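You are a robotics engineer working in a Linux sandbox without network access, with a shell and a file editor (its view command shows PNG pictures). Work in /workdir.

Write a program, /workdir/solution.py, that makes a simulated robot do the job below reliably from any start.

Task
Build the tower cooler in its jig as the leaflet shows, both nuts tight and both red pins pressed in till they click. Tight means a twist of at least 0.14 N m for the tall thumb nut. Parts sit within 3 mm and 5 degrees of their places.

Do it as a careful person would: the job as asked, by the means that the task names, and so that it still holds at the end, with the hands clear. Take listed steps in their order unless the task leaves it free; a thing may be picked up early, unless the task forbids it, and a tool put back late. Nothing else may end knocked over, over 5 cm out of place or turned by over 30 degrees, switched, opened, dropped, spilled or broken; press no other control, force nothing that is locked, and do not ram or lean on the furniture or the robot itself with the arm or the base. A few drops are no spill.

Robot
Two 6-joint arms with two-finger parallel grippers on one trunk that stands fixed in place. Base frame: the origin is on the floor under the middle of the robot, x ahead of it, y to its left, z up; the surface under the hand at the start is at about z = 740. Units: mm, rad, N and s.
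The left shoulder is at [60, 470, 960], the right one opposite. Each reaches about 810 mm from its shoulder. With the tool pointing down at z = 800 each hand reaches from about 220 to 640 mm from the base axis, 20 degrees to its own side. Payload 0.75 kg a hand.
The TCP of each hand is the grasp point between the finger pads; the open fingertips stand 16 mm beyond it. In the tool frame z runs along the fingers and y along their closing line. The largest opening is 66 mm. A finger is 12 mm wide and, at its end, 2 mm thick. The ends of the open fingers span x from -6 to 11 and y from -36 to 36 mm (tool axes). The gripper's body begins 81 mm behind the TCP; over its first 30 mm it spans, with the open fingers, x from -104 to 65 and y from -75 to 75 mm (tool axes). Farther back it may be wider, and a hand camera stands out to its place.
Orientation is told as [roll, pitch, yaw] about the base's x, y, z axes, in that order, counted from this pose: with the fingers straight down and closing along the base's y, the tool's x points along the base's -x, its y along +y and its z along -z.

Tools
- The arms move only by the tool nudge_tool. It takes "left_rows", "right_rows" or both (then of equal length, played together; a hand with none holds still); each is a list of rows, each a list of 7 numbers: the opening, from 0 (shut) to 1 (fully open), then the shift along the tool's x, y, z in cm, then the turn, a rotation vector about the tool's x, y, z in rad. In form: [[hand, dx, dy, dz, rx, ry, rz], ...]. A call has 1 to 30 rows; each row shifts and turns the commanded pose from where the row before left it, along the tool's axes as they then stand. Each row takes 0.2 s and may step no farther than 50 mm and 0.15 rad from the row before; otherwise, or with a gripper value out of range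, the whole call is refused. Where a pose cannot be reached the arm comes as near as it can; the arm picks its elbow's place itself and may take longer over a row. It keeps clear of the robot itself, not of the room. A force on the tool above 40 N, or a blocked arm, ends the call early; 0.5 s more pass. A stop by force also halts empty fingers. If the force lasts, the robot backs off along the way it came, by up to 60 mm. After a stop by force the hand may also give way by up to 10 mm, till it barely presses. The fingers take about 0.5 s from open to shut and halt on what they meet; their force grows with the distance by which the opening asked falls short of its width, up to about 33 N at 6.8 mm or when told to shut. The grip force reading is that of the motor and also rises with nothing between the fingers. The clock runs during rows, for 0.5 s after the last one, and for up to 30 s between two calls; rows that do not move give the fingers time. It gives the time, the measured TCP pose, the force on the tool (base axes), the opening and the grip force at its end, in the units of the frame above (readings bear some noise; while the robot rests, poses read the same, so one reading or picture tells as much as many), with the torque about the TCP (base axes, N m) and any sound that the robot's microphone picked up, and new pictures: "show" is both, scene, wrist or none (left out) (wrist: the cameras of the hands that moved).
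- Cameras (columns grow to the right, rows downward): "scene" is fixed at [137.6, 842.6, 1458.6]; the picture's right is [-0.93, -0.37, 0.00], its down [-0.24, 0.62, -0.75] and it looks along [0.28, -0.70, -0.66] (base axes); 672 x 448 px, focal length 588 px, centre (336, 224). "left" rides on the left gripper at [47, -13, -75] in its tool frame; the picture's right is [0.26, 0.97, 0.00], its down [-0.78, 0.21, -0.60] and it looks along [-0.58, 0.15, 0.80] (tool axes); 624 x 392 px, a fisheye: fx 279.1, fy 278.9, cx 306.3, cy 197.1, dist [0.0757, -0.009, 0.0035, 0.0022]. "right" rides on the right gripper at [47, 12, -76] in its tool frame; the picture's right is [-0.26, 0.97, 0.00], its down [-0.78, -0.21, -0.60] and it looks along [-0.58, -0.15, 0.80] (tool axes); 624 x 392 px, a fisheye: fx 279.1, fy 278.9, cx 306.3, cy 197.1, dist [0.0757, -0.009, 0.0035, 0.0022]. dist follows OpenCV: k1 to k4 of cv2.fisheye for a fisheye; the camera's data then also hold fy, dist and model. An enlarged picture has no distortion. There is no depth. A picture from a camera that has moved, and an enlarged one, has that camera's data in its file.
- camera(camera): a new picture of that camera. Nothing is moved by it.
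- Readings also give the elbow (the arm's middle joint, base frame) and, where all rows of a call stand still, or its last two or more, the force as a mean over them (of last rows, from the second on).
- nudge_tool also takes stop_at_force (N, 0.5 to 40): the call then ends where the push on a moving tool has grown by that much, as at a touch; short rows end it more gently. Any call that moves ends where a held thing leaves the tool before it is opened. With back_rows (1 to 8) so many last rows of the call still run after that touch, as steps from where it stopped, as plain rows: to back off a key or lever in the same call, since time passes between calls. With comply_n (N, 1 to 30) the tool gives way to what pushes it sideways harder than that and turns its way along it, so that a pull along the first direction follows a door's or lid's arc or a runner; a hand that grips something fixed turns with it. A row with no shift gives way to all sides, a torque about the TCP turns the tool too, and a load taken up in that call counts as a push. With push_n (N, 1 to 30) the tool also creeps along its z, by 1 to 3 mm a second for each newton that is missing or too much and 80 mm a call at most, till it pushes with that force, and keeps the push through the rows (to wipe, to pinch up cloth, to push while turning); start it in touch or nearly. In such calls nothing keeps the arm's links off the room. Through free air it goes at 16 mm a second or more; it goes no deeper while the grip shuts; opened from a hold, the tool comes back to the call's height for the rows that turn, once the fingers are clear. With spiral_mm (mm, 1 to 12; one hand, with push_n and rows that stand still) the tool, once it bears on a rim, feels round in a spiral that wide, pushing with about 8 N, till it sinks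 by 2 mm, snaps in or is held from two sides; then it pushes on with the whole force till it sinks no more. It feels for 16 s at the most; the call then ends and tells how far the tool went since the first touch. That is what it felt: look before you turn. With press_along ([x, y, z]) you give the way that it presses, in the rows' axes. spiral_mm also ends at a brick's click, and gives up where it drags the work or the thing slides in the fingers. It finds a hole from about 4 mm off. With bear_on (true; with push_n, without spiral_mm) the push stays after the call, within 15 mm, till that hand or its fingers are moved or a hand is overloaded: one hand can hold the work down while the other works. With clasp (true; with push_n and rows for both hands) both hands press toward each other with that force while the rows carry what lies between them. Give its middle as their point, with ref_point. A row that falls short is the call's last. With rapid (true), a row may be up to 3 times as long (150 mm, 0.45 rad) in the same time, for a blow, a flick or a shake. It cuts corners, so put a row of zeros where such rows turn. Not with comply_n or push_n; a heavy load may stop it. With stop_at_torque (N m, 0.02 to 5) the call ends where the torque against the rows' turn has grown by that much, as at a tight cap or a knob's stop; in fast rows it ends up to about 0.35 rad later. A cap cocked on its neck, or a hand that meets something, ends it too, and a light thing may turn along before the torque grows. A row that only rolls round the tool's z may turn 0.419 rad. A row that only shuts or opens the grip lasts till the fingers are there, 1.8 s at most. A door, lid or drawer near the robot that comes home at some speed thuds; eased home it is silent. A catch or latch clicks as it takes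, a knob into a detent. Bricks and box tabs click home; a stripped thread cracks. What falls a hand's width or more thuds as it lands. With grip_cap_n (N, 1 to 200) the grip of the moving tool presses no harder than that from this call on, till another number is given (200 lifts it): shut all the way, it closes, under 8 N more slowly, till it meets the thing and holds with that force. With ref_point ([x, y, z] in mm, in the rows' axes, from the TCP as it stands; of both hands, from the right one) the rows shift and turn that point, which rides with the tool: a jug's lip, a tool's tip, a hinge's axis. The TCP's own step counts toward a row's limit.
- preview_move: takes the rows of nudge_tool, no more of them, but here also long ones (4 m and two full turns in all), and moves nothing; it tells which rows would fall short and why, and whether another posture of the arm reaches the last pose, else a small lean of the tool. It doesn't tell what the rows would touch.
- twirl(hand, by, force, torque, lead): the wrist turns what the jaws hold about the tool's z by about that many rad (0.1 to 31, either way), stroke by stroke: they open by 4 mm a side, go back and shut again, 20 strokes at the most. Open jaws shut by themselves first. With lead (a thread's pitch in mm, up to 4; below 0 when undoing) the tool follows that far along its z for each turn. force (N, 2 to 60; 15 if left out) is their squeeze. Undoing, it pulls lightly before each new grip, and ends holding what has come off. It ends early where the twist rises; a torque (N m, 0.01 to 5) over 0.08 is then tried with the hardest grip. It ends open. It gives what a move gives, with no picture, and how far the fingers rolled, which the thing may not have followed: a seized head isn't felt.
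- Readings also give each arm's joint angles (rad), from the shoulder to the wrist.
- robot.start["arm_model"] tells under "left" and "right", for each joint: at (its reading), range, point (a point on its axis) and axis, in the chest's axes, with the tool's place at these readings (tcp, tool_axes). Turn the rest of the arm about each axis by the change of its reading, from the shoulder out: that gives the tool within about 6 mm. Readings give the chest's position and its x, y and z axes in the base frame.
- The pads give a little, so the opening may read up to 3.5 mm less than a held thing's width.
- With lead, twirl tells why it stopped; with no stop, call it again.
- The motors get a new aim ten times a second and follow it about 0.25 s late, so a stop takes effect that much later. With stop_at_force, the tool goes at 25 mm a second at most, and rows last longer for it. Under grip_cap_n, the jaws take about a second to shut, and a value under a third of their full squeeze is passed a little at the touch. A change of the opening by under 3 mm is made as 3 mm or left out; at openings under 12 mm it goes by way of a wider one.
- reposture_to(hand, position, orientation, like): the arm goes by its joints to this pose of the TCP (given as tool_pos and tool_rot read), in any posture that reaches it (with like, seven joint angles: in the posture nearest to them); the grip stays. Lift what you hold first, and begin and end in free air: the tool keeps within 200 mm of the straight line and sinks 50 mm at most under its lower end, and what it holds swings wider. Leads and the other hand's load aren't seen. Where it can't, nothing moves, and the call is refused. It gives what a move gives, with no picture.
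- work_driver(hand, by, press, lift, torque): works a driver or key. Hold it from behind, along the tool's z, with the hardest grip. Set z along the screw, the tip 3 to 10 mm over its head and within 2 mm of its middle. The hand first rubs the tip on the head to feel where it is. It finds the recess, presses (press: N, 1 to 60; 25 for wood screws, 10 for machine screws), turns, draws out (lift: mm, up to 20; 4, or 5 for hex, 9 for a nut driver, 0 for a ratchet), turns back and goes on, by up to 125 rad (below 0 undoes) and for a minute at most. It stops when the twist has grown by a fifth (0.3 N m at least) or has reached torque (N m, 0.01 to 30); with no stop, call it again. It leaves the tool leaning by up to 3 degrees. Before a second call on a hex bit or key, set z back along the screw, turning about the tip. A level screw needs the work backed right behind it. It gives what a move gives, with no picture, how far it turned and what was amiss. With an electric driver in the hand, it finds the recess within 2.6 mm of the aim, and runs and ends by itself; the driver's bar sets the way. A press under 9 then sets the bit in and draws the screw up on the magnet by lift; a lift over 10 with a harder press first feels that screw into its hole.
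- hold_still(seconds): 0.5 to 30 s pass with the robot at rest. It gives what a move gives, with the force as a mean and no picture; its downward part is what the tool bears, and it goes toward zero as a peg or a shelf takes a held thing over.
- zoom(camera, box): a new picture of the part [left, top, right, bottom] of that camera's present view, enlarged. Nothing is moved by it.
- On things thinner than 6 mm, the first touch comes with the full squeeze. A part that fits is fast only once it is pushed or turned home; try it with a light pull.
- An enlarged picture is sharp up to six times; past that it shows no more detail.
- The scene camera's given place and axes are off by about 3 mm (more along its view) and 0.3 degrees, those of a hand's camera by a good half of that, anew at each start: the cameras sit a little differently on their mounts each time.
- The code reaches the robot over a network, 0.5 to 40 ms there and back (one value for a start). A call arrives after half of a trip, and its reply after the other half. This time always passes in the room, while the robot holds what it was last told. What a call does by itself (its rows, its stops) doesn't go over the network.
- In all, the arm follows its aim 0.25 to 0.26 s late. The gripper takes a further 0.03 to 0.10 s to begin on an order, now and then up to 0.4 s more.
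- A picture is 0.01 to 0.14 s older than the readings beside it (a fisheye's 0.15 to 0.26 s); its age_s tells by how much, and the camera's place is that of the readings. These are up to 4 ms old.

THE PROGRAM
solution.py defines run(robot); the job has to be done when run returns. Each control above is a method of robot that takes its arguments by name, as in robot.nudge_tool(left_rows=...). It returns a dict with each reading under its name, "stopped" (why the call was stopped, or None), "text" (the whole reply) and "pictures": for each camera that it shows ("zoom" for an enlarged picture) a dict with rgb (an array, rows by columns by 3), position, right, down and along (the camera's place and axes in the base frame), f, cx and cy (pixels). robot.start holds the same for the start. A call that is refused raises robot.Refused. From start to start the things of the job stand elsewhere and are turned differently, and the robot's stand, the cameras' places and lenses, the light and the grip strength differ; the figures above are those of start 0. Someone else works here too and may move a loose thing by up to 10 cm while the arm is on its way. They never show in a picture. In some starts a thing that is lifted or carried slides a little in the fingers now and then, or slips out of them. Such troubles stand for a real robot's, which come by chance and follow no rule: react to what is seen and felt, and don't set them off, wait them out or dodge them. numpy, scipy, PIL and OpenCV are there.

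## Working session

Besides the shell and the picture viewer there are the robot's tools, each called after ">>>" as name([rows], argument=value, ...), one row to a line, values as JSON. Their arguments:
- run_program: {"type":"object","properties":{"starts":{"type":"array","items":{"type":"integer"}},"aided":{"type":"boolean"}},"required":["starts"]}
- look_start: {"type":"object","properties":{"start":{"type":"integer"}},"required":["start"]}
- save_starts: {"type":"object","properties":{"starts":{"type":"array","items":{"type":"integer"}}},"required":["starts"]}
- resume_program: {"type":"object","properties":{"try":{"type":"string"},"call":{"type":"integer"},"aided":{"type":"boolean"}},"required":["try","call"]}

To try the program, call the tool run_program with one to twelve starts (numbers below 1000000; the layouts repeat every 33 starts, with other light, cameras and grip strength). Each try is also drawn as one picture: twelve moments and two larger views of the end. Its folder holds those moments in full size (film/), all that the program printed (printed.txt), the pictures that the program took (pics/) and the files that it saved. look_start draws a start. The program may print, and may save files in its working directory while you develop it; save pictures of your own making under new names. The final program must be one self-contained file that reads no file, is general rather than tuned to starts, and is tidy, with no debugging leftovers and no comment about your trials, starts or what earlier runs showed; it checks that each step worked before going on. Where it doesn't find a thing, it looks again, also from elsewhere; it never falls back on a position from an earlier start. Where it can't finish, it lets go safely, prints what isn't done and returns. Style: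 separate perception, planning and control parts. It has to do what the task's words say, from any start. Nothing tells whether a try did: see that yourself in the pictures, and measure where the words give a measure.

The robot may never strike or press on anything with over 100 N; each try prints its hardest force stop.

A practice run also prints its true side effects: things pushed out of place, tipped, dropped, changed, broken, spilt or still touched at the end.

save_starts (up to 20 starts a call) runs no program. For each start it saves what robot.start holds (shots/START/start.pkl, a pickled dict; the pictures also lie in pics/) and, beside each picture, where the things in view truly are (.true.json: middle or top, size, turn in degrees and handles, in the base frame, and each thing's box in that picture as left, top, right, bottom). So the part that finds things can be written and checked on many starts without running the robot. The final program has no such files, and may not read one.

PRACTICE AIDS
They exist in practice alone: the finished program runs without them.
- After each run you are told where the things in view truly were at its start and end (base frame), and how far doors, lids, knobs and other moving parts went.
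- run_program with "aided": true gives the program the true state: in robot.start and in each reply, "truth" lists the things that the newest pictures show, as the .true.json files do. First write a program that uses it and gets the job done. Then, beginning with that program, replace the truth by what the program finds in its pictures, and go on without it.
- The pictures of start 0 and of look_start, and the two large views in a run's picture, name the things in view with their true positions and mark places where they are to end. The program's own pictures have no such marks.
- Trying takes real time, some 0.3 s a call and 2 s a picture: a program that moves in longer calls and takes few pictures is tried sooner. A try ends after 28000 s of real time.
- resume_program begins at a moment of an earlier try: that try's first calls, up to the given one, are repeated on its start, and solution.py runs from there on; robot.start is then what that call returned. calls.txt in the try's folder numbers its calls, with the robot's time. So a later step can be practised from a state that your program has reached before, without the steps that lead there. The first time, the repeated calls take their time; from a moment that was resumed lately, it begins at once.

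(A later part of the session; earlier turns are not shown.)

```bash
cd /workdir; cat src/f_plan.py src/g_arm.py
```

```text
# =====================================================================================
# Planning: room, viewpoints, routes and grips
# =====================================================================================

class Mishap(Exception):
    """A step went otherwise than planned; it may work when tried again."""


TRUNK = Shape().box((60, 125), 400, (TABLE, 960)).done(15)


def lean_of(T):
    return np.arccos(np.clip(-T[..., 2, 2], -1, 1))


class Room:
    """The space that the things leave free as they stand now, above the given floor."""

    def __init__(self, world, apart=(), floor=TABLE):
        self.clouds = [TRUNK.cloud] + [carry(thing.where(), thing.shape.cloud) for thing in world.things
                                       if thing not in apart and not isinstance(thing.parent, Hand)]
        self.lows, self.highs = (np.array([limit(cloud, 0) for cloud in self.clouds]) for limit in (np.min, np.max))
        self.floor = floor

    def distance(self, shape, W, limit, floor_spare=0.0):
        corners = carry(W, shape.corners)
        low, high = corners.min(0), corners.max(0)
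        least = min(limit, low[2] - self.floor + floor_spare)
        for index in np.flatnonzero((self.lows < high + limit).all(1) & (self.highs > low - limit).all(1)):
            cloud = self.clouds[index]
            cloud = cloud[((cloud > low - limit) & (cloud < high + limit)).all(1)]
            if len(cloud) and least > -3:
                least = min(least, shape.distance(carry(inv(W), cloud), max(least, 0.1)))
        return least

    def clearance(self, chain, q, opening, limit=8.0, load=None):
        """The room round the arm; the farther a link is from the fingers, the more it needs."""
        forearm, T, _, _ = chain.links(q)
        bodies = [(shape, T @ U, 0.0, 3.0) for shape, U in fingers_at(opening)]
        bodies += [(PALM, T, 2.0, 0.0), (FOREARM, forearm, 10.0, 0.0)]
        if load is not None:
            bodies.append((load.shape, T @ load.T, 0.0, 0.0))
        for shape, W, spare, floor_spare in bodies:
            limit = min(limit, self.distance(shape, W, limit + spare, floor_spare) - spare)
            if limit < -2:
                break
        return limit


def viewpoint(room, hand, point, distance, unlike=()):
    """Joint angles at which the camera looks down on the point, otherwise than from the given tool poses."""
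    chain, eye, slant = hand.chain, hand.mount.T[:3, 3], rad(14)
    back = np.arctan2(*(chain.shoulder - point)[1::-1])
    ways = [(0.0, 0.0)] + list(itertools.product(rad([14, 27, 40, 52]), back + rad([0, 45, -45, 100, -100, 180])))
    turns = np.array([rot_z(side) @ rot_y(tilt) @ rot_z(roll) @ POINTING_DOWN @ rot_y(slant)
                      for tilt, side in ways for roll in rad(np.arange(0, 360, 24))])
    poses = np.array([pose(R, point - R @ (eye + distance * rot_y(-slant)[:, 2])) for R in turns])
    angles, rays = chain.joints(poses), turns @ rot_y(-slant)[:, 2]
    cost = chain.strain(poses) + (np.arccos(np.clip(-rays[:, 2], -1, 1)) / 0.4) ** 2
    cost += 0.4 * np.abs(angles - hand.joints()).max(1)
    for T in unlike:
        cost += 3 * np.exp(np.einsum("ijk,jk->i", turns, T[:3, :3]) - 3)
        cost += 2 * np.exp(-(np.linalg.norm(rays - T[:3, :3] @ rot_y(-slant)[:, 2], axis=1) / 0.25) ** 2)
    for index in np.argsort(cost)[:60]:
        if np.isfinite(cost[index]) and room.clearance(chain, angles[index], FULL_OPENING, 25) > 20:
            return angles[index]
    return None


def between(chain, a, b, pitch=12.0):
    """Joint angles from a to b, b included, in small steps of the tool."""
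    travel = norm(chain.pose(a)[:3, 3] - chain.pose(b)[:3, 3]) + 150 * np.abs(b - a).max()
    return list(np.linspace(a, b, int(travel / pitch) + 2)[1:])


def straight(chain, A, B, pitch=5.0):
    """Joint angles along the tool's straight line from A to B, B included."""
    change = gap(A, B)
    count = int((norm(change[:3]) + 150 * norm(change[3:])) / pitch) + 1
    return list(chain.joints(np.array([A @ step(change * t) for t in np.arange(1, count + 1) / count]), 602))


def route(room, hand, start, end, opening):
    """The lowest way between two postures that keeps clear of everything."""
    chain = hand.chain
    A, B = chain.pose(start), chain.pose(end)
    if norm(A[:3, 3] - B[:3, 3]) < 1 and np.abs(start - end).max() < 0.01:
        return [end]
    roomy = 14.0
    ends = [room.clearance(chain, q, opening, roomy, hand.load) for q in (start, end)]

    def free(path, widening):
        tools = np.array([chain.pose(q)[:3, 3] for q in [start] + path])
        run = np.cumsum(np.linalg.norm(np.diff(tools, axis=0), axis=1) + 60 * np.abs(np.diff([start] + path, axis=0)).max(1))
        need = np.minimum(roomy, np.minimum(ends[0] + widening * run, ends[1] + widening * (run[-1] - run)) - 1.5)
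        need = np.maximum(need, min(*ends, 3.5) - 1.5)
        order = np.argsort(np.arange(len(path)) * 0.618 % 1)
        return all(room.clearance(chain, path[i], opening, max(need[i], 0) + 0.5, hand.load) >= need[i] for i in order)

    def rise(T, level, backwards):
        way = -T[:3, 2] if backwards else UP
        return shift(*(way * max(level - T[2, 3], 0) / max(way[2], 0.5))) @ T

    lowest = min(A[2, 3], B[2, 3])
    levels = lowest + np.array([0, 25, 55, 90, 130, 175, 230, 300])
    for widening, level, backwards in itertools.product((0.08, 0.02, -0.03), levels, (False, True)):
        up, down = (straight(chain, T, rise(T, level, backwards), 10) for T in (A, B))
        path = up + between(chain, up[-1], down[-1]) + down[-2::-1] + [end]
        if free(path, widening):
            return path
    raise Mishap(f"no free way for the {hand.name} hand")


class Holds:
    """What it costs one hand to hold a kind of part at each of some poses, by each of its grips.

    The tool has to get to the given heights over the pose and `back` behind it. Reach is
    weighed at once; room is checked only for the holds that come into question."""

    def __init__(self, room, hand, kind, poses, heights, back, gap_mm, lean_weight, grips=None):
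        self.room, self.hand, self.heights, self.back, self.gap = room, hand, heights, back, gap_mm
        self.grips = kind.grips if grips is None else grips
        self.parts = np.array(poses)[:, None] @ kind.twins
        self.tools = self.parts[:, None] @ np.array([grip.T for grip in self.grips])[:, None]
        lean = lean_of(self.tools)
        self.cost = np.where(lean < rad(80), lean_weight * lean ** 2, np.inf)
        self.cost += np.max([hand.chain.strain(T) for T in self.stations(self.tools)], axis=0)
        self.checked = np.zeros(self.cost.shape, bool)

    def stations(self, T):
        return [shift(z=h) @ T for h in self.heights] + ([T @ shift(z=-self.back)] if self.back else [])

    def best(self):
        """The least cost for each pose and grip."""
        return self.cost.min(2)

    def choice(self, place, grip):
        return place, grip, int(self.cost[place, grip].argmin())

    def confirm(self, place, grip):
        """Whether the best twin's cost already counts its room; if not, it does from now on."""
        index, chain = self.choice(place, grip), self.hand.chain
        if self.checked[index]:
            return True
        room, opening = 5.0, min(self.grips[grip].width + 2 * self.gap, FULL_OPENING)
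        for T in self.stations(self.tools[index]):
            room = min(room, self.room.clearance(chain, chain.joints(T), opening, room)) if room > 0.8 else room
        self.cost[index] += ((5 - room) / 2.5) ** 2 if room > 0.8 else np.inf
        self.checked[index] = True
        return False


class Transfer:
    """One hand's move of a part from one of the `take` poses to one of the `put` poses, in one grip."""

    def __init__(self, take, put):
        self.take, self.put, self.hand = take, put, take.hand
        self.liking = np.array([grip.cost for grip in take.grips])

    def costs(self):
        """The cost for each pair of poses and each grip."""
        return self.take.best()[:, None] + self.put.best()[None] + self.liking

    def confirm(self, source, target, grip):
        return self.take.confirm(source, grip) and self.put.confirm(target, grip)

    def plan(self, source, target, grip, cost):
        _, _, twin = index = self.take.choice(source, grip)
        part = self.take.parts[source, 0]
        chosen = self.take.grips[grip]
        return Move(self.hand, source, Grip(inv(part) @ self.take.tools[index], chosen.width, chosen.cost),
                    self.put.parts[target, 0], cost)


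class Move:
    """Which hand takes which of the candidates in which grip, and where it puts it."""

    def __init__(self, hand, source, grip, target, cost):
        self.hand, self.source, self.grip, self.target, self.cost = hand, source, grip, target, cost


def cheapest(transfers):
    """The best single move of any of the hands, or None."""
    while True:
        costs = np.array([transfer.costs() for transfer in transfers])
        which, *index = np.unravel_index(costs.argmin(), costs.shape)
        if not np.isfinite(costs.min()):
            return None
        if transfers[which].confirm(*index):
            return transfers[which].plan(*index, float(costs.min()))


def cheapest_relay(firsts, seconds):
    """The first of the best two moves that meet at a pose on the table, or None."""
    while True:
        there = np.array([transfer.costs() for transfer in firsts])
        onward = np.array([transfer.costs() for transfer in seconds])
        total = there.min((0, 1, 3)) + onward.min((0, 2, 3))
        spot = int(total.argmin())
        if not np.isfinite(total[spot]):
            return None
        one, source, grip = np.unravel_index(there[:, :, spot].argmin(), there[:, :, spot].shape)
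        two, target, regrip = np.unravel_index(onward[:, spot].argmin(), onward[:, spot].shape)
        if firsts[one].confirm(source, spot, grip) and seconds[two].confirm(spot, target, regrip):
            return firsts[one].plan(source, spot, grip, float(total[spot]))


class Planner:
    """Chooses how to get a part to its seat."""

    BACK_OFF, PICK_GAP, RELEASE_GAP = 55.0, 5.0, 3.0

    def __init__(self, world, table):
        self.world, self.table = world, table

    def taking(self, room, hand, kind, poses, lift=30.0):
        return Holds(room, hand, kind, poses, (0, lift), self.BACK_OFF, self.PICK_GAP, 2.0)

    def seating(self, room, hand, seat, target, grips=None):
        heights = seat.short, (seat.short + seat.entry) / 2, seat.entry + 25
        return Holds(room, hand, seat.kind, [target], heights, 0, self.RELEASE_GAP, 4.0, grips)

    def laying(self, room, hand, kind, poses, grips=None):
        return Holds(room, hand, kind, poses, (0, 30), 0, self.PICK_GAP, 2.0, grips)

    def free_spots(self, room, kind, near, count=5):
        """Points on the table with room for the kind, about the given point and apart from each other."""
        table, taken = self.table, np.ones(self.table.SIZE, np.uint8)
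        for cloud in room.clouds:
            cells = np.clip(((cloud[:, :2] - table.CORNER) / table.CELL).round().astype(int), 0, np.array(table.SIZE) - 1)
            taken[cells[:, 0], cells[:, 1]] = 0
        free = cv2.distanceTransform(cv2.erode(taken, np.ones((3, 3))), cv2.DIST_L2, 5) * table.CELL + table.CELL
        spare = np.minimum(free, table.inland() - 10) - kind.shape.radius
        cost = np.linalg.norm(table.points[..., :2] - near[:2], axis=2) + 4 * np.maximum(30 - spare, 0)
        cost[spare < 4] = np.inf
        spots = []
        while len(spots) < count and np.isfinite(cost.min()):
            spots.append(table.points[np.unravel_index(cost.argmin(), cost.shape)])
            cost[np.linalg.norm(table.points - spots[-1], axis=2) < 60] = np.inf
        return spots

    def resting_poses(self, room, kind, near):
        """The kind's usual rest at some free spots, turned every way."""
        rest = kind.rests[0]
        middle = carry(rest, kind.shape.middle) * (1, 1, 0)
        yaws = rad(np.arange(0, 360 / (len(kind.twins) if rest[2, 2] > 0.99 else 1), 22.5))
        return [pose(rot_z(yaw), spot - rot_z(yaw) @ middle) @ rest
                for spot in self.free_spots(room, kind, near) for yaw in yaws]

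    def moves(self, thing, seat, target):
        """The best direct move of the thing to its seat, and a function for the best way by a relay."""
        world, kind = self.world, thing.kind
        room = Room(world, [thing])
        lift = 45.0 if thing.parent else 30.0
        takes = [self.taking(room, hand, kind, [thing.where()], lift) for hand in world.hands]
        seats = [self.seating(room, hand, seat, target) for hand in world.hands]

        def by_relay():
            reaching = [take.hand for take in takes if np.isfinite(take.cost).any()]
            near = np.array([310.0, 0]) if len(reaching) != 1 else np.array([310.0, -40.0 * reaching[0].chain.side])
            poses = self.resting_poses(room, kind, near)
            return poses and cheapest_relay(
                [Transfer(take, self.laying(room, take.hand, kind, poses)) for take in takes],
                [Transfer(self.taking(room, put.hand, kind, poses), put) for put in seats])

        return cheapest([Transfer(*pair) for pair in zip(takes, seats)]), by_relay


def best_stroke(world, nut, axis):
    """The hand and the tool's poses, in small steps, for the longest easy stroke that screws the nut down."""
    room, pitch, best = Room(world, [nut]), rad(10), (0.0, None, None)
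    turns = np.array([axis @ pose(rot_z(-pitch * k)) for k in range(36)])
    for grip, hand in itertools.product(TURNING_GRIPS, world.hands):
        tools, chain, lean = turns @ grip.T, hand.chain, lean_of(grip.T)
        longest = 18 - 12 * lean
        if longest <= best[0]:
            continue
        angles, strain = chain.joints(tools), np.maximum(chain.strain(tools), chain.strain(shift(z=25) @ tools))
        free = [np.isfinite(s) and room.clearance(chain, q, grip.width + 10, 4) > 2.5 for s, q in zip(strain, angles)]
        for first in np.flatnonzero(free):
            run = [first]
            while len(run) < 19 and free[(run[-1] + 1) % 36] and np.abs(angles[(run[-1] + 1) % 36] - angles[run[-1]]).max() < 0.5:
                run.append((run[-1] + 1) % 36)
            merit = (len(run) - 1) * (1 - 0.66 * lean) - 0.4 * strain[run].mean()
            if merit > best[0] and len(run) > 3:
                best = merit, hand, tools[run]
    return best[1:]


# =====================================================================================
# Control: moving one arm and taking its pictures
# =====================================================================================

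class Slipped(Mishap):
    """The part has left the fingers."""


class Arm:
    """Drives one hand by rows.

    A soft joint trails its command by an amount that hangs on the way it last moved, its
    `heading`. That amount is added to every command; `trim` learns what the model lacks."""

    STIFFNESS = np.array([100.0, 550, 450, 25, 70, 25])
    LEARNING = np.array([0.55, 0.35, 0.45, 0.5, 0.45, 0.5])

    def __init__(self, robot, world, hand):
        self.robot, self.world, self.hand, self.chain, self.name = robot, world, hand, hand.chain, hand.name
        self.opening, self.reply = FULL_OPENING, robot.start
        self.goal = self.turning_point = self.command = hand.reading
        self.heading, self.trim = np.ones(6), np.zeros((2, 6))
        self.parked = False

    def take(self, reply):
        self.reply = reply
        for hand in self.world.hands:
            hand.read(reply)
        self.world.moved(self.hand, self.hand.reading)
        return reply

    def trailing(self, reading):
        _, T, axes, points = self.chain.links(reading)
        weight = 1.6 + (points[2] - points[1] + T[:3, 3] - points[3]) @ np.cross(axes[1], UP) / 208
        back, ahead = rad([[-0.12, -weight, -0.6, -0.1, -0.2, -0.15], [0.12, -0.12 * weight, -0.1, 0.1, 0.12, 0.15]]) + self.trim
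        return np.where(self.heading > 0, ahead, back)

    def command_for(self, reading):
        """The command that brings the joints on from the last goal to these readings."""
        travel = (reading - self.turning_point) * self.heading
        self.heading = np.where(travel < -rad(0.06), -self.heading, self.heading)
        self.turning_point = np.where((travel > 0) | (travel < -rad(0.06)), reading, self.turning_point)
        self.trim *= np.exp(-np.abs(reading - self.goal) * (3, 0.7, 1.5, 3, 3, 3))
        self.goal = reading
        return reading + self.trailing(reading)

    def reposture(self, reading):
        """Go by the joints to these readings; that also makes the commanded pose known again."""
        command = self.command_for(reading)
        T = self.chain.pose(command)
        turn = Rotation.from_matrix(T[:3, :3] @ POINTING_DOWN).as_euler("xyz")
        self.take(self.robot.reposture_to(hand=self.name, position=T[:3, 3].tolist(), orientation=turn.tolist(),
                                          like=np.insert(command, 2, 0).tolist()))
        self.command = command

    def rows_to(self, commands):
        """Rows through the commands, split where a step would be too long."""
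        rows, aim = [], self.chain.pose(self.command)
        for self.command in commands:
            start, end = aim, self.chain.pose(self.command)
            change = gap(start, end)
            parts = int(max(norm(change[:3]) / 49, norm(change[3:]) / 0.148)) + 1
            for part in range(1, parts + 1):
                row, aim = gap(aim, start @ step(change * part / parts)), start @ step(change * part / parts)
                rows.append([self.opening / FULL_OPENING, *(row[:3] / 10).tolist(), *row[3:].tolist()])
        return rows

    def send(self, commands, **options):
        """Play the commands. A stop that was not asked for, or a lost load, is a mishap."""
        rows, held = self.rows_to(commands), self.hand.width
        for first in range(0, len(rows), 30):
            reply = self.take(self.robot.nudge_tool(**{self.name + "_rows": rows[first:first + 30]}, **options))
            debug_arm(self)
            if reply["stopped"] or options:
                debug("stopped", reply["stopped"], options)
                self.reposture(self.hand.reading)
            if self.hand.load and self.opening == 0 and self.hand.width < min(held, self.gripped) - 2.5:
                raise Slipped(f"the {self.hand.load.kind} slipped out of the {self.name} hand")
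            if reply["stopped"] and not options:
                raise Mishap(f"the {self.name} arm was stopped: {reply['stopped']}")
        return reply

    def follow(self, path, speed=200.0, rest=0):
        """Move along true joint angles at this speed (mm/s), more slowly near both ends."""
        self.parked = False
        path = np.array([self.goal] + [q - self.hand.error() for q in path])
        tools = [self.chain.pose(q) for q in path]
        steps = [gap(A, B) for A, B in zip(tools, tools[1:])]
        run = np.r_[0, np.cumsum([max(norm(s[:3]), 300 * norm(s[3:])) + 1e-6 for s in steps])]
        pace = np.minimum(0.2 * speed, 14 + 0.6 * np.minimum(run, run[-1] - run))
        time = np.r_[0, np.cumsum(np.diff(run) * 2 / (pace[1:] + pace[:-1]))]
        marks = np.linspace(0, time[-1], int(time[-1] + 0.8) + 1 + (time[-1] < 0.2))[1:]
        commands = [self.command_for(np.array([np.interp(mark, time, joint) for joint in path.T])) for mark in marks]
        return self.send(commands + commands[-1:] * rest)

    def planned(self):
        """The true joint angles that the arm was last sent to."""
        return self.goal + self.hand.error()

    def line(self, T, speed=100.0, rest=0):
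        return self.follow(straight(self.chain, self.chain.pose(self.planned()), T), speed, rest)

    def travel(self, room, q, rest=1):
        opening = self.hand.width if self.hand.load else max(self.opening, self.hand.width)
        return self.follow(route(room, self.hand, self.planned(), q, opening), 200.0, rest)

    def force(self):
        return np.array(self.reply[self.name + "_force"])

    def ease(self, T, learn=True):
        """One short step to T, making up for part of what the last one fell short by; gives the upward force."""
        if learn:
            self.trim[(self.heading > 0).astype(int), np.arange(6)] += self.LEARNING * (self.goal - self.hand.reading)
        self.send([self.command_for(self.chain.joints(T) - self.hand.error())])
        debug("  eased", self.hand.where()[:3, 3] - T[:3, 3], self.force()[2])
        return self.force()[2]

    def press(self, poses, forces):
        """Go through poses that the tool is about at, and push with these forces (base axes)."""
        commands = []
        for T, force in zip(poses, forces):
            self.goal = self.turning_point = self.chain.joints(T) - self.hand.error()
            torques = self.chain.slopes(self.goal)[:3].T @ (force @ T[:3, :3]) / 1000
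            commands.append(self.goal + self.trailing(self.goal) + torques / self.STIFFNESS)
        return self.send(commands)

    def set_opening(self, opening, rows=1):
        self.opening = float(np.clip(opening, 0, FULL_OPENING))
        self.send([self.command] * rows)
        self.gripped = self.hand.width

    def look(self, point, radius):
        """An enlarged picture of what lies within the radius of the point."""
        hand, lens = self.hand, self.hand.lens
        seen = carry(inv(hand.where() @ hand.mount.T), point)
        depth = max(seen[2], 0.4 * norm(seen))
        half = float(np.clip(radius * norm(seen) / depth ** 2, 0.17, 0.9))
        rays = np.clip(seen[:2] / depth, half - 2, 2 - half) + half * np.array([[-1, 0], [1, 0], [0, -0.3], [0, 0.3]])
        K = np.array([[lens["f"], 0, lens["cx"]], [0, lens["fy"], lens["cy"]], [0, 0, 1.0]])
        uv = cv2.fisheye.distortPoints(rays[None], K, np.array(lens["dist"], float))[0]
        height, width = lens["rgb"].shape[:2]
        top = float(np.clip(uv[2, 1], 0, height - 12))
        box = [max(uv[0, 0], 0.0), top, min(uv[1, 0], width), np.clip(uv[3, 1], top + 12, height)]
        picture = self.robot.zoom(camera=self.name, box=[float(v) for v in box])["pictures"]["zoom"]
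        view = View(picture, None)
        view.hand, view.reading = hand, self.chain.joints(camera_pose(picture) @ inv(hand.given_mount))
        view.screens = [(shape, inv(hand.mount.T) @ T, 2.0) for shape, T in fingers_at(hand.width)]
        hand.reading = view.reading
        self.world.aim_view(view)
        return view
```

```bash
cd /workdir; cat src/i_job.py; cat dev/x_dbg.py dev/x_run1.py dev/x_nut2.py dev/build.py dev/lg dev/ovm.py dev/lib.py
```

```text
# =====================================================================================
# Control: the job
# =====================================================================================

class Job:
    def __init__(self, robot):
        self.robot, self.world = robot, World(robot.start)
        self.arms = [Arm(robot, self.world, hand) for hand in self.world.hands]
        self.scout = Scout(self.world, self.arms)
        self.planner = Planner(self.world, self.scout.table)
        self.to_do, self.built = leaflet_steps(), []

    # ------------------------------------------------------------------ seeing

    def see_jig(self, view):
        """Fit the jig together with all that is built in it."""
        whole = Shape().add(JIG.shape, pose())
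        for thing in self.built:
            whole.add(thing.shape, thing.T)
        fit = self.world.observe(view, self.jig, 0.3, shape=whole.done(1000), apart=self.built)
        debug("jig fit", round(fit.score, 2), fit.samples, self.jig.T[:3, 3])
        return fit.score >= 0.3

    def see_load(self, view, thing):
        """Fit the held part, which may have slid in the fingers."""
        world = self.world
        world.loosen(thing, self.play(thing, (0.7, 0.1, 0.7), (0.4, 1.5, 0.4)))
        before = thing.T
        fit = world.match(view, thing)
        if fit.score < 0.5:
            world.loosen(thing, self.play(thing, (3, 0.3, 3), (1, 9, 2)))
            pad = shift(z=FINGER_TIP - 5)
            starts = [inv(view.hand.mount.T) @ pad @ pose(rot_y(rad(a))) @ inv(pad) @ thing.T for a in range(-24, 25, 4)]
            fit = max([fit, world.match(view, thing)] + [world.match(view, thing, start=T) for T in starts], key=lambda f: f.score)
        if fit.score > 0.3:
            world.accept(view, thing, fit)
        debug("load fit", round(fit.score, 2), fit.samples, show(gap(inv(before), inv(thing.T))))
        return fit.score > 0.3

    @staticmethod
    def play(thing, shift_mm, turn_deg):
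        """The covariance of a held part from its play about the pads, told in the tool's axes."""
        axes = adjoint(inv(thing.T) @ shift(z=FINGER_TIP - 5))
        return axes @ spread(np.array(shift_mm), np.array(turn_deg)) @ axes.T

    # ------------------------------------------------------------------ taking

    def pick(self, arm, thing, grip):
        world, hand, chain = self.world, arm.hand, arm.chain
        room = Room(world, [thing])
        gap_mm = next((g for g in (8, 6.5) if room.clearance(chain, chain.joints(thing.where() @ grip.T), grip.width + 2 * g) > 3), 5)
        arm.opening = FULL_OPENING if grip.width < 20 and thing.parent is None and room.clearance(
            chain, chain.joints(thing.where() @ grip.T @ shift(z=-Planner.BACK_OFF)), FULL_OPENING) > 7 else min(grip.width + 2 * gap_mm, FULL_OPENING)
        arm.travel(Room(world), chain.joints(thing.where() @ grip.T @ shift(z=-Planner.BACK_OFF)))
        view = arm.look(thing.middle(), thing.shape.radius + 22)
        if thing.parent is None:
            world.loosen(thing, on_table(thing.T, 2.5, 6 if thing.kind.round else 2.5, 0))
        else:
            world.observe(view, thing.parent)
        before = thing.where()
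        fit = world.observe(view, thing)
        debug("pick fit", thing.kind, round(fit.score, 2), fit.samples, show(gap(before, thing.where())))
        debug_view(world, view, "pick")
        if fit.score < 0.35:
            raise Misplaced(thing)
        T = thing.where() @ grip.T
        arm.opening = min(grip.width + 2 * gap_mm, FULL_OPENING)
        arm.line(T @ shift(z=-28))
        free = arm.ease(T @ shift(z=-20))
        for back in (12, 5, 0):
            if arm.ease(T @ shift(z=-back)) > free + 4.5:
                break
        slid = gap(T, hand.where()) * (1, 0, 1, 0, 1, 0)
        arm.set_opening(0)
        debug("gripped", hand.width, arm.reply[arm.name + "_grasp_force"], show(gap(T, hand.where())))
        if not -5 < hand.width - grip.width < 3:
            arm.set_opening(grip.width + 2 * gap_mm if hand.width < grip.width else FULL_OPENING)
            arm.line(T @ shift(z=-Planner.BACK_OFF))
            raise Misplaced(thing)
        lift = 45 if thing.parent else 20
        thing.T = inv(grip.T @ step(slid))
        world.put(thing, thing.T, self.play(thing, (1.5, 0.8, 1.5), (1.5, 3, 2)), hand)
        arm.line(shift(z=lift) @ T, 60)

    # ------------------------------------------------------------------ putting

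    def hold_for(self, holds):
        """The best of the part's twin poses for the grip it is held in, or None."""
        while np.isfinite(holds.cost).any():
            place = int(holds.best()[:, 0].argmin())
            if holds.confirm(place, 0):
                return holds.parts[place, holds.choice(place, 0)[2]]
        return None

    def release(self, arm, thing, W, doubt, parent=None, rise=30.0):
        arm.set_opening(arm.hand.width + 2 * Planner.RELEASE_GAP + 2)
        self.world.put(thing, W, doubt, parent)
        arm.line(shift(z=rise) @ arm.hand.where(), 80, rest=1)

    def lay_down(self, arm, thing, poses):
        """Put the held part on the table, at the best of these poses."""
        world, hand = self.world, arm.hand
        self.see_load(arm.look(thing.middle(), thing.shape.radius + 20), thing)
        W = self.hold_for(self.planner.laying(Room(world), hand, thing.kind, poses, [Grip(inv(thing.T), hand.width, 0)]))
        if W is None:
            raise Mishap(f"the {thing.kind} cannot be put down as it is held")
        T = W @ inv(thing.T)
        arm.travel(Room(world), arm.chain.joints(shift(z=25) @ T), 0)
        free = arm.ease(shift(z=15) @ T)
        for height in (7, 1, -3, -6):
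            if arm.ease(shift(z=height) @ T, height > 0) > free + 2:
                break
        W = shift(*(thing.where() - W)[:2, 3]) @ W
        self.release(arm, thing, W, on_table(W, 2, 3))

    def line_up(self, arm, thing, seat):
        """Bring the held part over its seat and measure both; gives the seat's twin that it faces."""
        world, hand, chain = self.world, arm.hand, arm.chain
        W = self.hold_for(self.planner.seating(Room(world), hand, seat, self.jig.T @ seat.T, [Grip(inv(thing.T), hand.width, 0)]))
        if W is None:
            raise Mishap(f"the {thing.kind} cannot be seated as it is held")
        target = inv(self.jig.T) @ W
        T = self.jig.T @ shift(seat.aside, 0, seat.entry + 28) @ target @ inv(thing.T)
        if thing.kind in PLATES:
            peek = shift(*(-40 * unit(T[:3, 0] * (1, 1, 0)))) @ T
            T = peek if np.isfinite(chain.strain(peek)) else T
        arm.travel(Room(world), chain.joints(T))
        self.measure(arm, thing, seat)
        return target

    def measure(self, arm, thing, seat):
        mouth = carry(self.jig.T @ seat.T, (0, 0, seat.entry / 2))
        view = arm.look((thing.middle() + mouth) / 2, max(thing.shape.radius + 15, 60))
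        seen = self.see_load(view, thing), self.see_jig(view)
        debug_view(self.world, view, "over")
        return all(seen)

    def insert(self, arm, thing, seat, target, aside=(0.0, 0.0)):
        """Lower the held part into its seat till it meets something or may be let go; gives its height."""
        def tool(height, x=0.0, y=0.0, yaw=0.0):
            return self.jig.T @ shift(x + aside[0], y + aside[1], height) @ target @ pose(rot_z(yaw)) @ inv(thing.T)

        def offset():
            found = (inv(self.jig.T) @ thing.where())[:3, 3] - target[:3, 3] - (*aside, 0)
            debug("  at", found, np.degrees(gap(self.jig.T @ target, thing.where())[3:]), arm.force(), arm.hand.width)
            return found

        chain, room = arm.chain, Room(self.world)
        lowest = next((h for h in np.arange(0, seat.short, 2.0)
                       if room.clearance(chain, chain.joints(tool(h)), arm.hand.width + 8, 3) > 1.5), seat.short)
        arm.line(tool(seat.entry + 23), 80)
        free = [arm.ease(tool(seat.entry + 17)), arm.ease(tool(seat.entry + 12))]
        self.measure(arm, thing, seat)
        free.append(arm.ease(tool(seat.entry + 8)))
        for aim in seat.entry + np.array([5, 4, 3.2, 2.4, 1.6]):
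            free.append(arm.ease(tool(aim)))
            now = offset()
            if norm(now[:2]) < 0.9 or now[2] < seat.entry + 1.2:
                break
        now, free, rubs, push = now[2], np.median(free), 0, 0.0
        while now > lowest + 1 or (lowest == 0 and push < 2.5 and aim > -9):
            aim -= min(4.5 if now > seat.entry - 6 or now < 16 else 8, max(now - lowest, 3))
            push = arm.ease(tool(aim), push < 1.5) - free
            now = offset()[2]
            if push > 3 and now > lowest + 1.5 or now - aim > 12:
                before, turn = now, np.linspace(0, 4 * np.pi, 13)
                if rubs < 2 and not (seat.kind is NUT and now < seat.entry - 2):
                    rubs += 1
                    size = np.abs(np.sin(turn / 4)) ** 0.5 * (1 + rubs)
                    arm.press([tool(now, r * np.cos(a), r * np.sin(a), rad(0.5 * r) * np.sin(1.5 * a)) for a, r in zip(turn, size)],
                              [np.array([0.2 * r * np.cos(a), 0.2 * r * np.sin(a), -2.0 - rubs]) for a, r in zip(turn, size)])
                    debug("rubbed", rubs)
                    now, push = offset()[2], arm.force()[2] - free
                    aim = now - max(push, 1.5)
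                if now > before - 1 and rubs == 2 or seat.kind is NUT and now < seat.entry - 2:
                    break
        return now - lowest

    def seat_part(self, arm, thing, seat):
        target = self.line_up(arm, thing, seat)
        for _ in range(3):
            if self.insert(arm, thing, seat, target) < 3.5:
                break
            arm.line(self.jig.T @ shift(z=seat.entry + 30) @ target @ inv(thing.T), 60)
        else:
            raise Mishap(f"the {thing.kind} would not go into its seat")
        self.measure(arm, thing, seat)
        debug("before release", show(gap(self.jig.T @ target, thing.where())))
        self.release(arm, thing, target, spread(0.6, 1.0), self.jig, 35)
        view = arm.look(thing.middle(), max(thing.shape.radius + 20, 70))
        self.see_jig(view)
        fit = self.world.observe(view, thing)
        debug("seated fit", round(fit.score, 2), fit.samples, show(gap(target, thing.T)))
        debug_view(self.world, view, "seated")
        self.built.append(thing)

    # ------------------------------------------------------------------ steps

    def loose(self, kind):
        return [thing for thing in self.world.all(kind) if thing not in self.built]

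    def choose(self, seat):
        """The part, the move, and whether that move leads straight to the seat."""
        things = self.loose(seat.kind)
        options = [(thing, *self.planner.moves(thing, seat, self.jig.T @ seat.T)) for thing in things]
        direct = min(((move.cost, k) for k, (_, move, _) in enumerate(options) if move), default=(np.inf, 0))
        if direct[0] > 9:
            for thing, _, by_relay in options:
                move = by_relay()
                if move and move.cost + 3 < direct[0]:
                    return thing, move, False
        if not np.isfinite(direct[0]):
            raise Stuck(f"the {seat.kind} is out of reach")
        return *options[direct[1]][:2], True

    def fetch(self, seat):
        """Get a part for the seat into a grip in which it can be seated."""
        for _ in range(10):
            try:
                self.scout.seek(seat.kind, len([thing for thing in self.built if thing.kind is seat.kind]) + 1)
                thing, move, direct = self.choose(seat)
                debug("MOVE", thing.kind, thing.middle(), move.hand.name, "direct" if direct else "relay", round(move.cost, 1), "lean", np.degrees(lean_of(thing.where() @ move.grip.T)).round(), np.degrees(lean_of(move.grip.T)).round())
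                arm = self.scout.call(move.hand)
                self.pick(arm, thing, move.grip)
                if direct:
                    return arm, thing
                self.lay_down(arm, thing, [move.target])
            except Misplaced as trouble:
                thing = trouble.args[0]
                print(f"the {thing.kind} is not where it was")
                self.world.forget(thing)
                self.scout.seek(thing.kind, len(self.world.all(thing.kind)) + 1, thing.middle() * (1, 1, 0) + (0, 0, TABLE), True)
        raise Stuck(f"the {seat.kind} could not be taken")

    def fit_part(self, seat):
        self.seat_part(*self.fetch(seat), seat)

    def build(self):
        self.scout.survey()
        self.jig = self.world.all(JIG)[0]
        while self.to_do:
            self.fit_part(self.to_do[0])
            self.to_do.pop(0)


class Misplaced(Mishap):
    """A thing is not where it was thought to be."""
import pickle, time, os, sys, traceback
np.set_printoptions(precision=2,suppress=True,linewidth=200)
_LOG=[None]; _ST=dict(calls=0,t=0.0,views=0,job=None,t0=time.time())
def debug(*a):
    if _LOG[0] is None: _LOG[0]=open('log.txt','w',buffering=1)
    print('[%d %.0f]'%(_ST['calls'],_ST['t']),*a,file=_LOG[0])
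def show(d): return np.r_[d[:3],np.degrees(d[3:])].round(1)
def debug_view(world,v,tag):
    im=(255*(v.rgb/255.)**.7).astype('u1')
    for t in world.things:
        if t.kind is LEAFLET or (isinstance(t.parent,Hand) and t.parent is not v.hand): continue
        T=world.expect(v,t)[0]
        m=carry(T,t.shape.middle)
        if m[2]<0 or np.abs(v.pixels(m)-312).max()>312+t.shape.radius*v.f/max(m[2],20): continue
        P,uv,n,_=edge_samples(v,t.shape,T,world.in_front(v,t.shape,T,(t,)),count=500,pitch=5)
        for x,y in uv.round().astype(int): im[y:y+2,x:x+1]=(0,255,0) if t.parent is v.hand else (255,0,255)
    cv2.putText(im,'%d %s'%(_ST['calls'],tag),(4,16),0,.6,(255,255,0),2)
    os.makedirs('ov',exist_ok=True); _ST['views']+=1
    cv2.imwrite('ov/%04d_%s%d.jpg'%(_ST['calls'],tag,_ST['views']%10),im[...,::-1],[1,92])
class Spy:
    def __init__(self,robot): self.r=robot; self.start=robot.start; self.Refused=robot.Refused
    def __getattr__(self,name):
        def call(**k):
            out=getattr(self.r,name)(**k); _ST['calls']+=1; _ST['t']=out.get('t',_ST['t']); _ST['last']=out
            extra={a:b for a,b in out.items() if not a.startswith(('left_','right_','chest')) and a not in('t','text','pictures','truth','stopped') and 'joints allow' not in a and 'times; it' not in a}
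            if extra: debug('EXTRA',name,extra)
            if out.get('stopped'): debug('STOPPED',name,out['stopped'])
            return out
        return call
_KINDS={k.name:k for k in FIXTURES+PARTS}
class _P(pickle.Pickler):
    def persistent_id(self,o):
        if isinstance(o,Spy): return ('robot',)
        if isinstance(o,Kind): return ('kind',o.name)
        if isinstance(o,type) and o.__name__ in globals() and globals()[o.__name__] is o and o.__module__==Kind.__module__: return ('class',o.__name__)
        for k in _KINDS.values():
            if o is k.shape: return ('shape',k.name)
    def reducer_override(self,o):
        c=type(o)
        if not isinstance(o,type) and c.__module__==Kind.__module__ and c is not Kind and hasattr(o,'__dict__') and not callable(o):
            return object.__new__,(c,),o.__dict__
        return NotImplemented
def save_state(job,name):
    for a in job.arms: a.reply={k:v for k,v in a.reply.items() if k not in('pictures','truth','arm_model')}
    with open(name,'wb') as f: _P(f).dump((job,_ST['calls']))
def load_state(name,robot):
    class U(pickle.Unpickler):
        def persistent_load(self,p): return robot if p[0]=='robot' else _KINDS[p[1]] if p[0]=='kind' else _KINDS[p[1]].shape if p[0]=='shape' else globals()[p[1]]
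    job,_ST['calls']=U(open(name,'rb')).load()
    return job
def checkpoint(job):
    n=19-len(job.to_do); save_state(job,'ck_%02d.pkl'%n); debug('CHECKPOINT',n,'call',_ST['calls'],'cpu %.0f'%time.process_time(),'wall %.0f'%(time.time()-_ST['t0']))

_ARM=[]
def debug_arm(a):
    _ARM.append((_ST['calls'],a.name,a.command.copy(),a.goal.copy(),a.hand.reading.copy(),a.heading.copy(),a.trailing(a.goal),a.reply[a.name+'_force'],a.reply[a.name+'_torque'],a.hand.load and a.hand.load.kind.name))
def begin(robot):
    """A fresh job, or the one named in resume.txt when the robot's clock has run."""
    if robot.start.get('t',0)>1:
        job=load_state(open('/workdir/resume.txt').read().strip(),robot); debug('RESUMED',len(job.to_do))
        for a in job.arms: a.reply=dict(a.reply,**robot.start)
        if not hasattr(job,'scene_lens'): job.scene_lens=pickle.load(open('/workdir/shots/%s/start.pkl'%open('/workdir/resume.txt').read().split('start')[1].split('/')[0],'rb'))['pictures']['scene']
        return job,False
    job=Job(robot); job.scene_lens={k:v for k,v in robot.start['pictures']['scene'].items() if k!='rgb'}
    return job,True
def finish():
    pickle.dump(_ARM,open('arm.pkl','wb'))

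def peek(job,tag,point,radius=60):
    import json
    lens=job.scene_lens
    C=camera_pose(lens); m=carry(inv(C),point); uv=m[:2]/m[2]*lens['f']+(lens['cx'],lens['cy']); h=radius*lens['f']/m[2]
    im=job.robot.zoom(camera='scene',box=[float(v) for v in (uv[0]-h,uv[1]-h,uv[0]+h,uv[1]+h)])['pictures']['zoom']['rgb']
    im=(255*(im/255.)**.8).astype('u1'); cv2.putText(im,'%d %s'%(_ST['calls'],tag),(4,16),0,.6,(255,255,0),2)
    os.makedirs('ov',exist_ok=True); cv2.imwrite('ov/%04d_peek.jpg'%_ST['calls'],im[...,::-1],[1,92])
def run(robot):
    robot=Spy(robot); job,fresh=begin(robot)
    try:
        if fresh:
            job.scout.survey(); job.jig=job.world.all(JIG)[0]
            for h in job.world.hands: debug(h.name,np.degrees(h.offset.value),show(gap(h.given_mount,h.mount.T)))
        while job.to_do:
            checkpoint(job)
            if job.to_do[0].kind is NUT: break
            job.fit_part(job.to_do[0]); job.to_do.pop(0)
    except Exception as e:
        debug(traceback.format_exc()); print(repr(e))
    finish()
def run(robot):
    robot=Spy(robot); job,fresh=begin(robot)
    try:
        world=job.world; arm,thing,seat,target=job.exp; jig=job.jig
        job.release(arm,thing,shift(z=6)@seat.T,spread((.5,.5,2),2),jig,35)
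        def side(tag):
            v=arm.look(thing.middle(),45); job.see_jig(v); world.loosen(thing,spread((.1,.1,3),.3)); f=world.observe(v,thing)
            debug('nut',tag,round(f.score,2),show(gap(seat.T,thing.T))); debug_view(world,v,tag); peek(job,tag,thing.middle(),45)
        side('rel')
        t=time.time(); hand,tools=best_stroke(world,thing,jig.T@seat.T); debug('stroke',hand.name,len(tools),np.degrees(lean_of(tools[0])),time.time()-t)
        arm=job.scout.call(hand); ch=arm.chain; arm.opening=32
        arm.travel(Room(world),ch.joints(shift(z=25)@tools[0]))
        for h in (15,8,2): arm.ease(shift(z=h)@tools[0])
        for k in range(14):
            arm.set_opening(0); debug('grip',hand.width,arm.force(),arm.reply[arm.name+'_torque'])
            cmds=[arm.command_for(ch.joints(T)-hand.error()) for T in tools[1:]]
            rows=arm.rows_to(cmds)
            r=arm.take(robot.nudge_tool(**{arm.name+'_rows':rows},stop_at_torque=0.2))
            debug('turned',k,r['stopped'],show(gap(tools[-1],hand.where())),arm.force(),r[arm.name+'_torque'],hand.width)
            if r['stopped']: debug(r['text']); break
            arm.set_opening(32)
            arm.send([arm.command_for(ch.joints(T)-hand.error()) for T in tools[-2::-1]])
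            arm.ease(tools[0]); side('k%d'%k)
        job.to_do.pop(0); checkpoint(job)
    except Exception as e:
        debug(traceback.format_exc()); print(repr(e))
    finish()
"""build.py [driver.py]: concatenate src/*.py (and a dev driver) into solution.py"""
import glob, sys
text = ''.join(open(f).read() for f in sorted(glob.glob('/workdir/src/*.py')))
for f in sys.argv[1:]: text += '\n\n' + open('/workdir/dev/' + f).read()
compile(text, 'solution.py', 'exec')
open('/workdir/solution.py', 'w').write(text)
print(len(text.splitlines()), 'lines')
#!/bin/bash
# lg run start [from-regex] : short log
grep -v -e blob -e "joints allow" -e "times; it" /workdir/runs/$1_start$2/log.txt | sed 's/  */ /g' | cut -c1-200
"""ovm.py run start call call ... [-s size] : montage of overlay pictures -> v/m.png"""
import sys,glob,cv2,numpy as np
a=sys.argv[1:]; size=480
if '-s' in a: i=a.index('-s'); size=int(a[i+1]); del a[i:i+2]
fs=[]; run,start=a[0],a[1]
for c in a[2:]:
    if c.startswith('s') and c[1:].isdigit(): start=c[1:]; continue
    fs+=sorted(glob.glob(f'/workdir/runs/{run}_start{start}/ov/'+('%04d_*'%int(c) if c.isdigit() else '*'+c+'*')))
ims=[cv2.imread(f) for f in fs]; ims=[cv2.resize(i,(size,int(size*i.shape[0]/i.shape[1])),interpolation=cv2.INTER_AREA if size<i.shape[1] else cv2.INTER_CUBIC) for i in ims]
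H=max(i.shape[0] for i in ims); ims=[np.pad(i,((0,H-i.shape[0]),(0,0),(0,0))) for i in ims]
n=max(1,min(len(ims),1900//size if len(ims)!=4 else (4 if size<=475 else 2)))
while len(ims)%n: ims.append(ims[0]*0)
cv2.imwrite('/workdir/v/m.png',np.vstack([np.hstack(ims[i:i+n]) for i in range(0,len(ims),n)])); print([f.split('/')[-1] for f in fs])
import glob, os, pickle, sys, time
os.environ['OPENBLAS_NUM_THREADS']='1'
for _f in sorted(glob.glob('/workdir/src/*.py')): exec(compile(open(_f).read(),_f,'exec'))
np.set_printoptions(precision=2,suppress=True,linewidth=200)
def mont(ims,n,fn,scale=1):
    H=max(i.shape[0] for i in ims); W=max(i.shape[1] for i in ims)
    ims=[np.pad(i,((0,H-i.shape[0]),(0,W-i.shape[1]),(0,0))) for i in ims]
    while len(ims)%n: ims.append(ims[0]*0)
    m=np.vstack([np.hstack(ims[i:i+n]) for i in range(0,len(ims),n)])
    if scale!=1: m=cv2.resize(m,None,fx=scale,fy=scale,interpolation=cv2.INTER_AREA if scale<1 else cv2.INTER_CUBIC)
    cv2.imwrite(fn,m[...,::-1])
def gam(im,g=0.6): return (255*(im/255.)**g).astype('u1')
def campose(p): 
    R=np.array([p['right'],p['down'],p['along']]).T; u,_,v=np.linalg.svd(R); return pose(u@v,p['position'])
def draw(im,view,shape,T,others=(),col=(255,0,255),k=1):
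    P,uv,n,_=edge_samples(view,shape,T,others,count=1500,pitch=4/k)
    for u in (uv+.5)*k-.5:
        x,y=int(round(u[0])),int(round(u[1])); im[y,x]=col
    return im
def load5(s): return pickle.load(open(f'/workdir/runs/005_start{s}/data.pkl','rb'))
DEBUG=[0]
def debug(*a):
    if DEBUG[0]: print(*a)
def mkview(world,rec):
    tag,h,reading,width,pic=rec[:5]
    hand=[x for x in world.hands if x.name==h][0]
    v=View(pic,None); v.hand,v.reading=hand,reading
    v.screens=[(shape,inv(hand.mount.T)@T,2.0) for shape,T in fingers_at(width)]
    world.aim_view(v); return v
def overlay(world,v,things=None):
    im=gam(v.rgb,.7).copy()
    for t in things or world.things:
        if isinstance(t.parent,Hand) and t.parent is not v.hand: continue
        T=world.expect(v,t)[0]
        try: draw(im,v,t.shape,T,world.in_front(v,t.shape,T,(t,)))
        except Exception as e: pass
    return im
def load_ck(path):
    g=globals(); src=open('/workdir/dev/x_dbg.py').read(); keep={k:g[k] for k in ('debug','debug_view','show') if k in g}
    exec(src,g); g.update(keep); return load_state(path,None)
```

```bash
cd /workdir; cat dev/t5.py; cat dev/t3.py; ls v
```

```text
from lib import *
import sys
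st=pickle.load(open('../shots/0/start.pkl','rb'))
Chain.REACH=602; Chain.LOW=np.array([-2.9,-1.7,.2,-2.7,.2,-2.97]); Chain.HIGH=np.array([2.9,1.2,2.8,2.7,2.08,2.97])
def scene(x,y):
    w=World(st); J=shift(x,y,TABLE); jig=w.put(Thing(JIG,J),J,spread(1,1))
    for s in leaflet_steps()[:5]: w.put(Thing(s.kind,s.T),shift(z=1.2)@s.T,spread(1,1),jig)
    return w,J
for (x,y) in ((410,0),(460,-50),(460,0),(510,0),(510,-100)):
  w,J=scene(x,y); room=Room(w); ch=w.hands[1].chain
  c=carry(J,(56,0,27.2+28.5))
  al=np.arange(-48,49,4); be=np.arange(-12,13,4); ps=np.arange(0,360,6)
  C=np.full((len(ps),len(al),len(be)),-99.)
  for i,p in enumerate(ps):
    for j,a in enumerate(al):
      for k,b in enumerate(be):
        T=pose(rot_z(rad(p))@rot_x(rad(b))@rot_y(rad(a))@POINTING_DOWN,c)@shift(z=4-FINGER_TIP)
        if np.isfinite(ch.strain(T)): C[i,j,k]=room.clearance(ch,ch.joints(T),27,5)
  print('jig',x,y)
  for bm in (0,4,8,12):
    b=C[:,:,np.abs(be)<=bm].max((1,2))
    print(' tilt',bm,''.join('.' if v<-50 else '#' if v<-2 else '-' if v<0 else str(int(v)) for v in b))
# offline planner test on true layouts
from t2 import *
def layout(s):
    S=pickle.load(open(f'../shots/{s}/start.pkl','rb')); w=World(S); T=truth(s)
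    p=[t for t in T if 'pipe' in t['name']][1]['centre']; z=np.zeros((6,6))
    jig=w.put(Thing(JIG,None),shift(p[0]-71,p[1]+200,740),z); rack=w.put(Thing(RACK,None),shift(p[0]-1,p[1],740),z)
    w.put(Thing(BLOCK,None),shift(p[0]+25,p[1]-155,740),z); w.put(Thing(LEAFLET,None),shift(jig.T[0,3]+228,jig.T[1,3],740),z)
    for x in RACK_PLACES: w.put(Thing(PIPE,None),shift(x,0,4),z,rack)
    for t in T:
        k=NAMES[t['name']]
        if k is PIPE: continue
        yaw=rad(t['yaw']+90); W=pose(rot_z(yaw))@k.rests[0]; W[:2,3]+=t['centre'][:2]-carry(W,k.shape.middle)[:2]; W[2,3]+=740
        w.put(Thing(k,None),W,z)
    tm=TableMap(); P=tm.points; tm.bare=(P[...,0]>jig.T[0,3]-240)&(P[...,0]<900)&(abs(P[...,1]-jig.T[1,3])<550)
    return w,jig,tm
if __name__=='__main__':
  for s in map(int,sys.argv[1:]):
    w,jig,tm=layout(s); pl=Planner(w,tm); built=[]; out=[]; t0=time.time()
    for seat in leaflet_steps():
        things=[t for t in w.all(seat.kind) if t not in built]
        if not things: continue
        res=[]
        for t in things:
            m,r=pl.moves(t,seat,jig.T@seat.T); res.append((m.cost if m else np.inf,t,m,r))
        c,t,m,r=min(res,key=lambda x:x[0]); tag=''
        if c>9:
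            m2=r()
            if m2 and m2.cost+3<c: m,tag=m2,'R'
        out.append(f"{seat.kind.name[:3]}:{tag}{m.hand.name[0]}{m.cost:.0f}" if m else f"{seat.kind.name[:3]}:NONE")
        if seat.kind is NUT and len(w.all(NUT))==1 and seat.T[0,3]>0: continue
        w.put(t,seat.T,np.zeros((6,6)),jig); built.append(t)
    print(s,jig.T[:2,3],' '.join(out),'%.1fs'%(time.time()-t0))
a.png
al.png
b.png
base.png
big0.png
block.png
bridge.png
cover.png
cu.png
fan.png
jig.png
leaf.png
leaf1.png
leaf2.png
leaf3.png
m.png
m0.png
m12.png
m18.png
m6.png
nut.png
o0.png
o12.png
parts.png
rack.png
s1.png
s16.png
s17.png
s3.png
s5.png
s8.png
```

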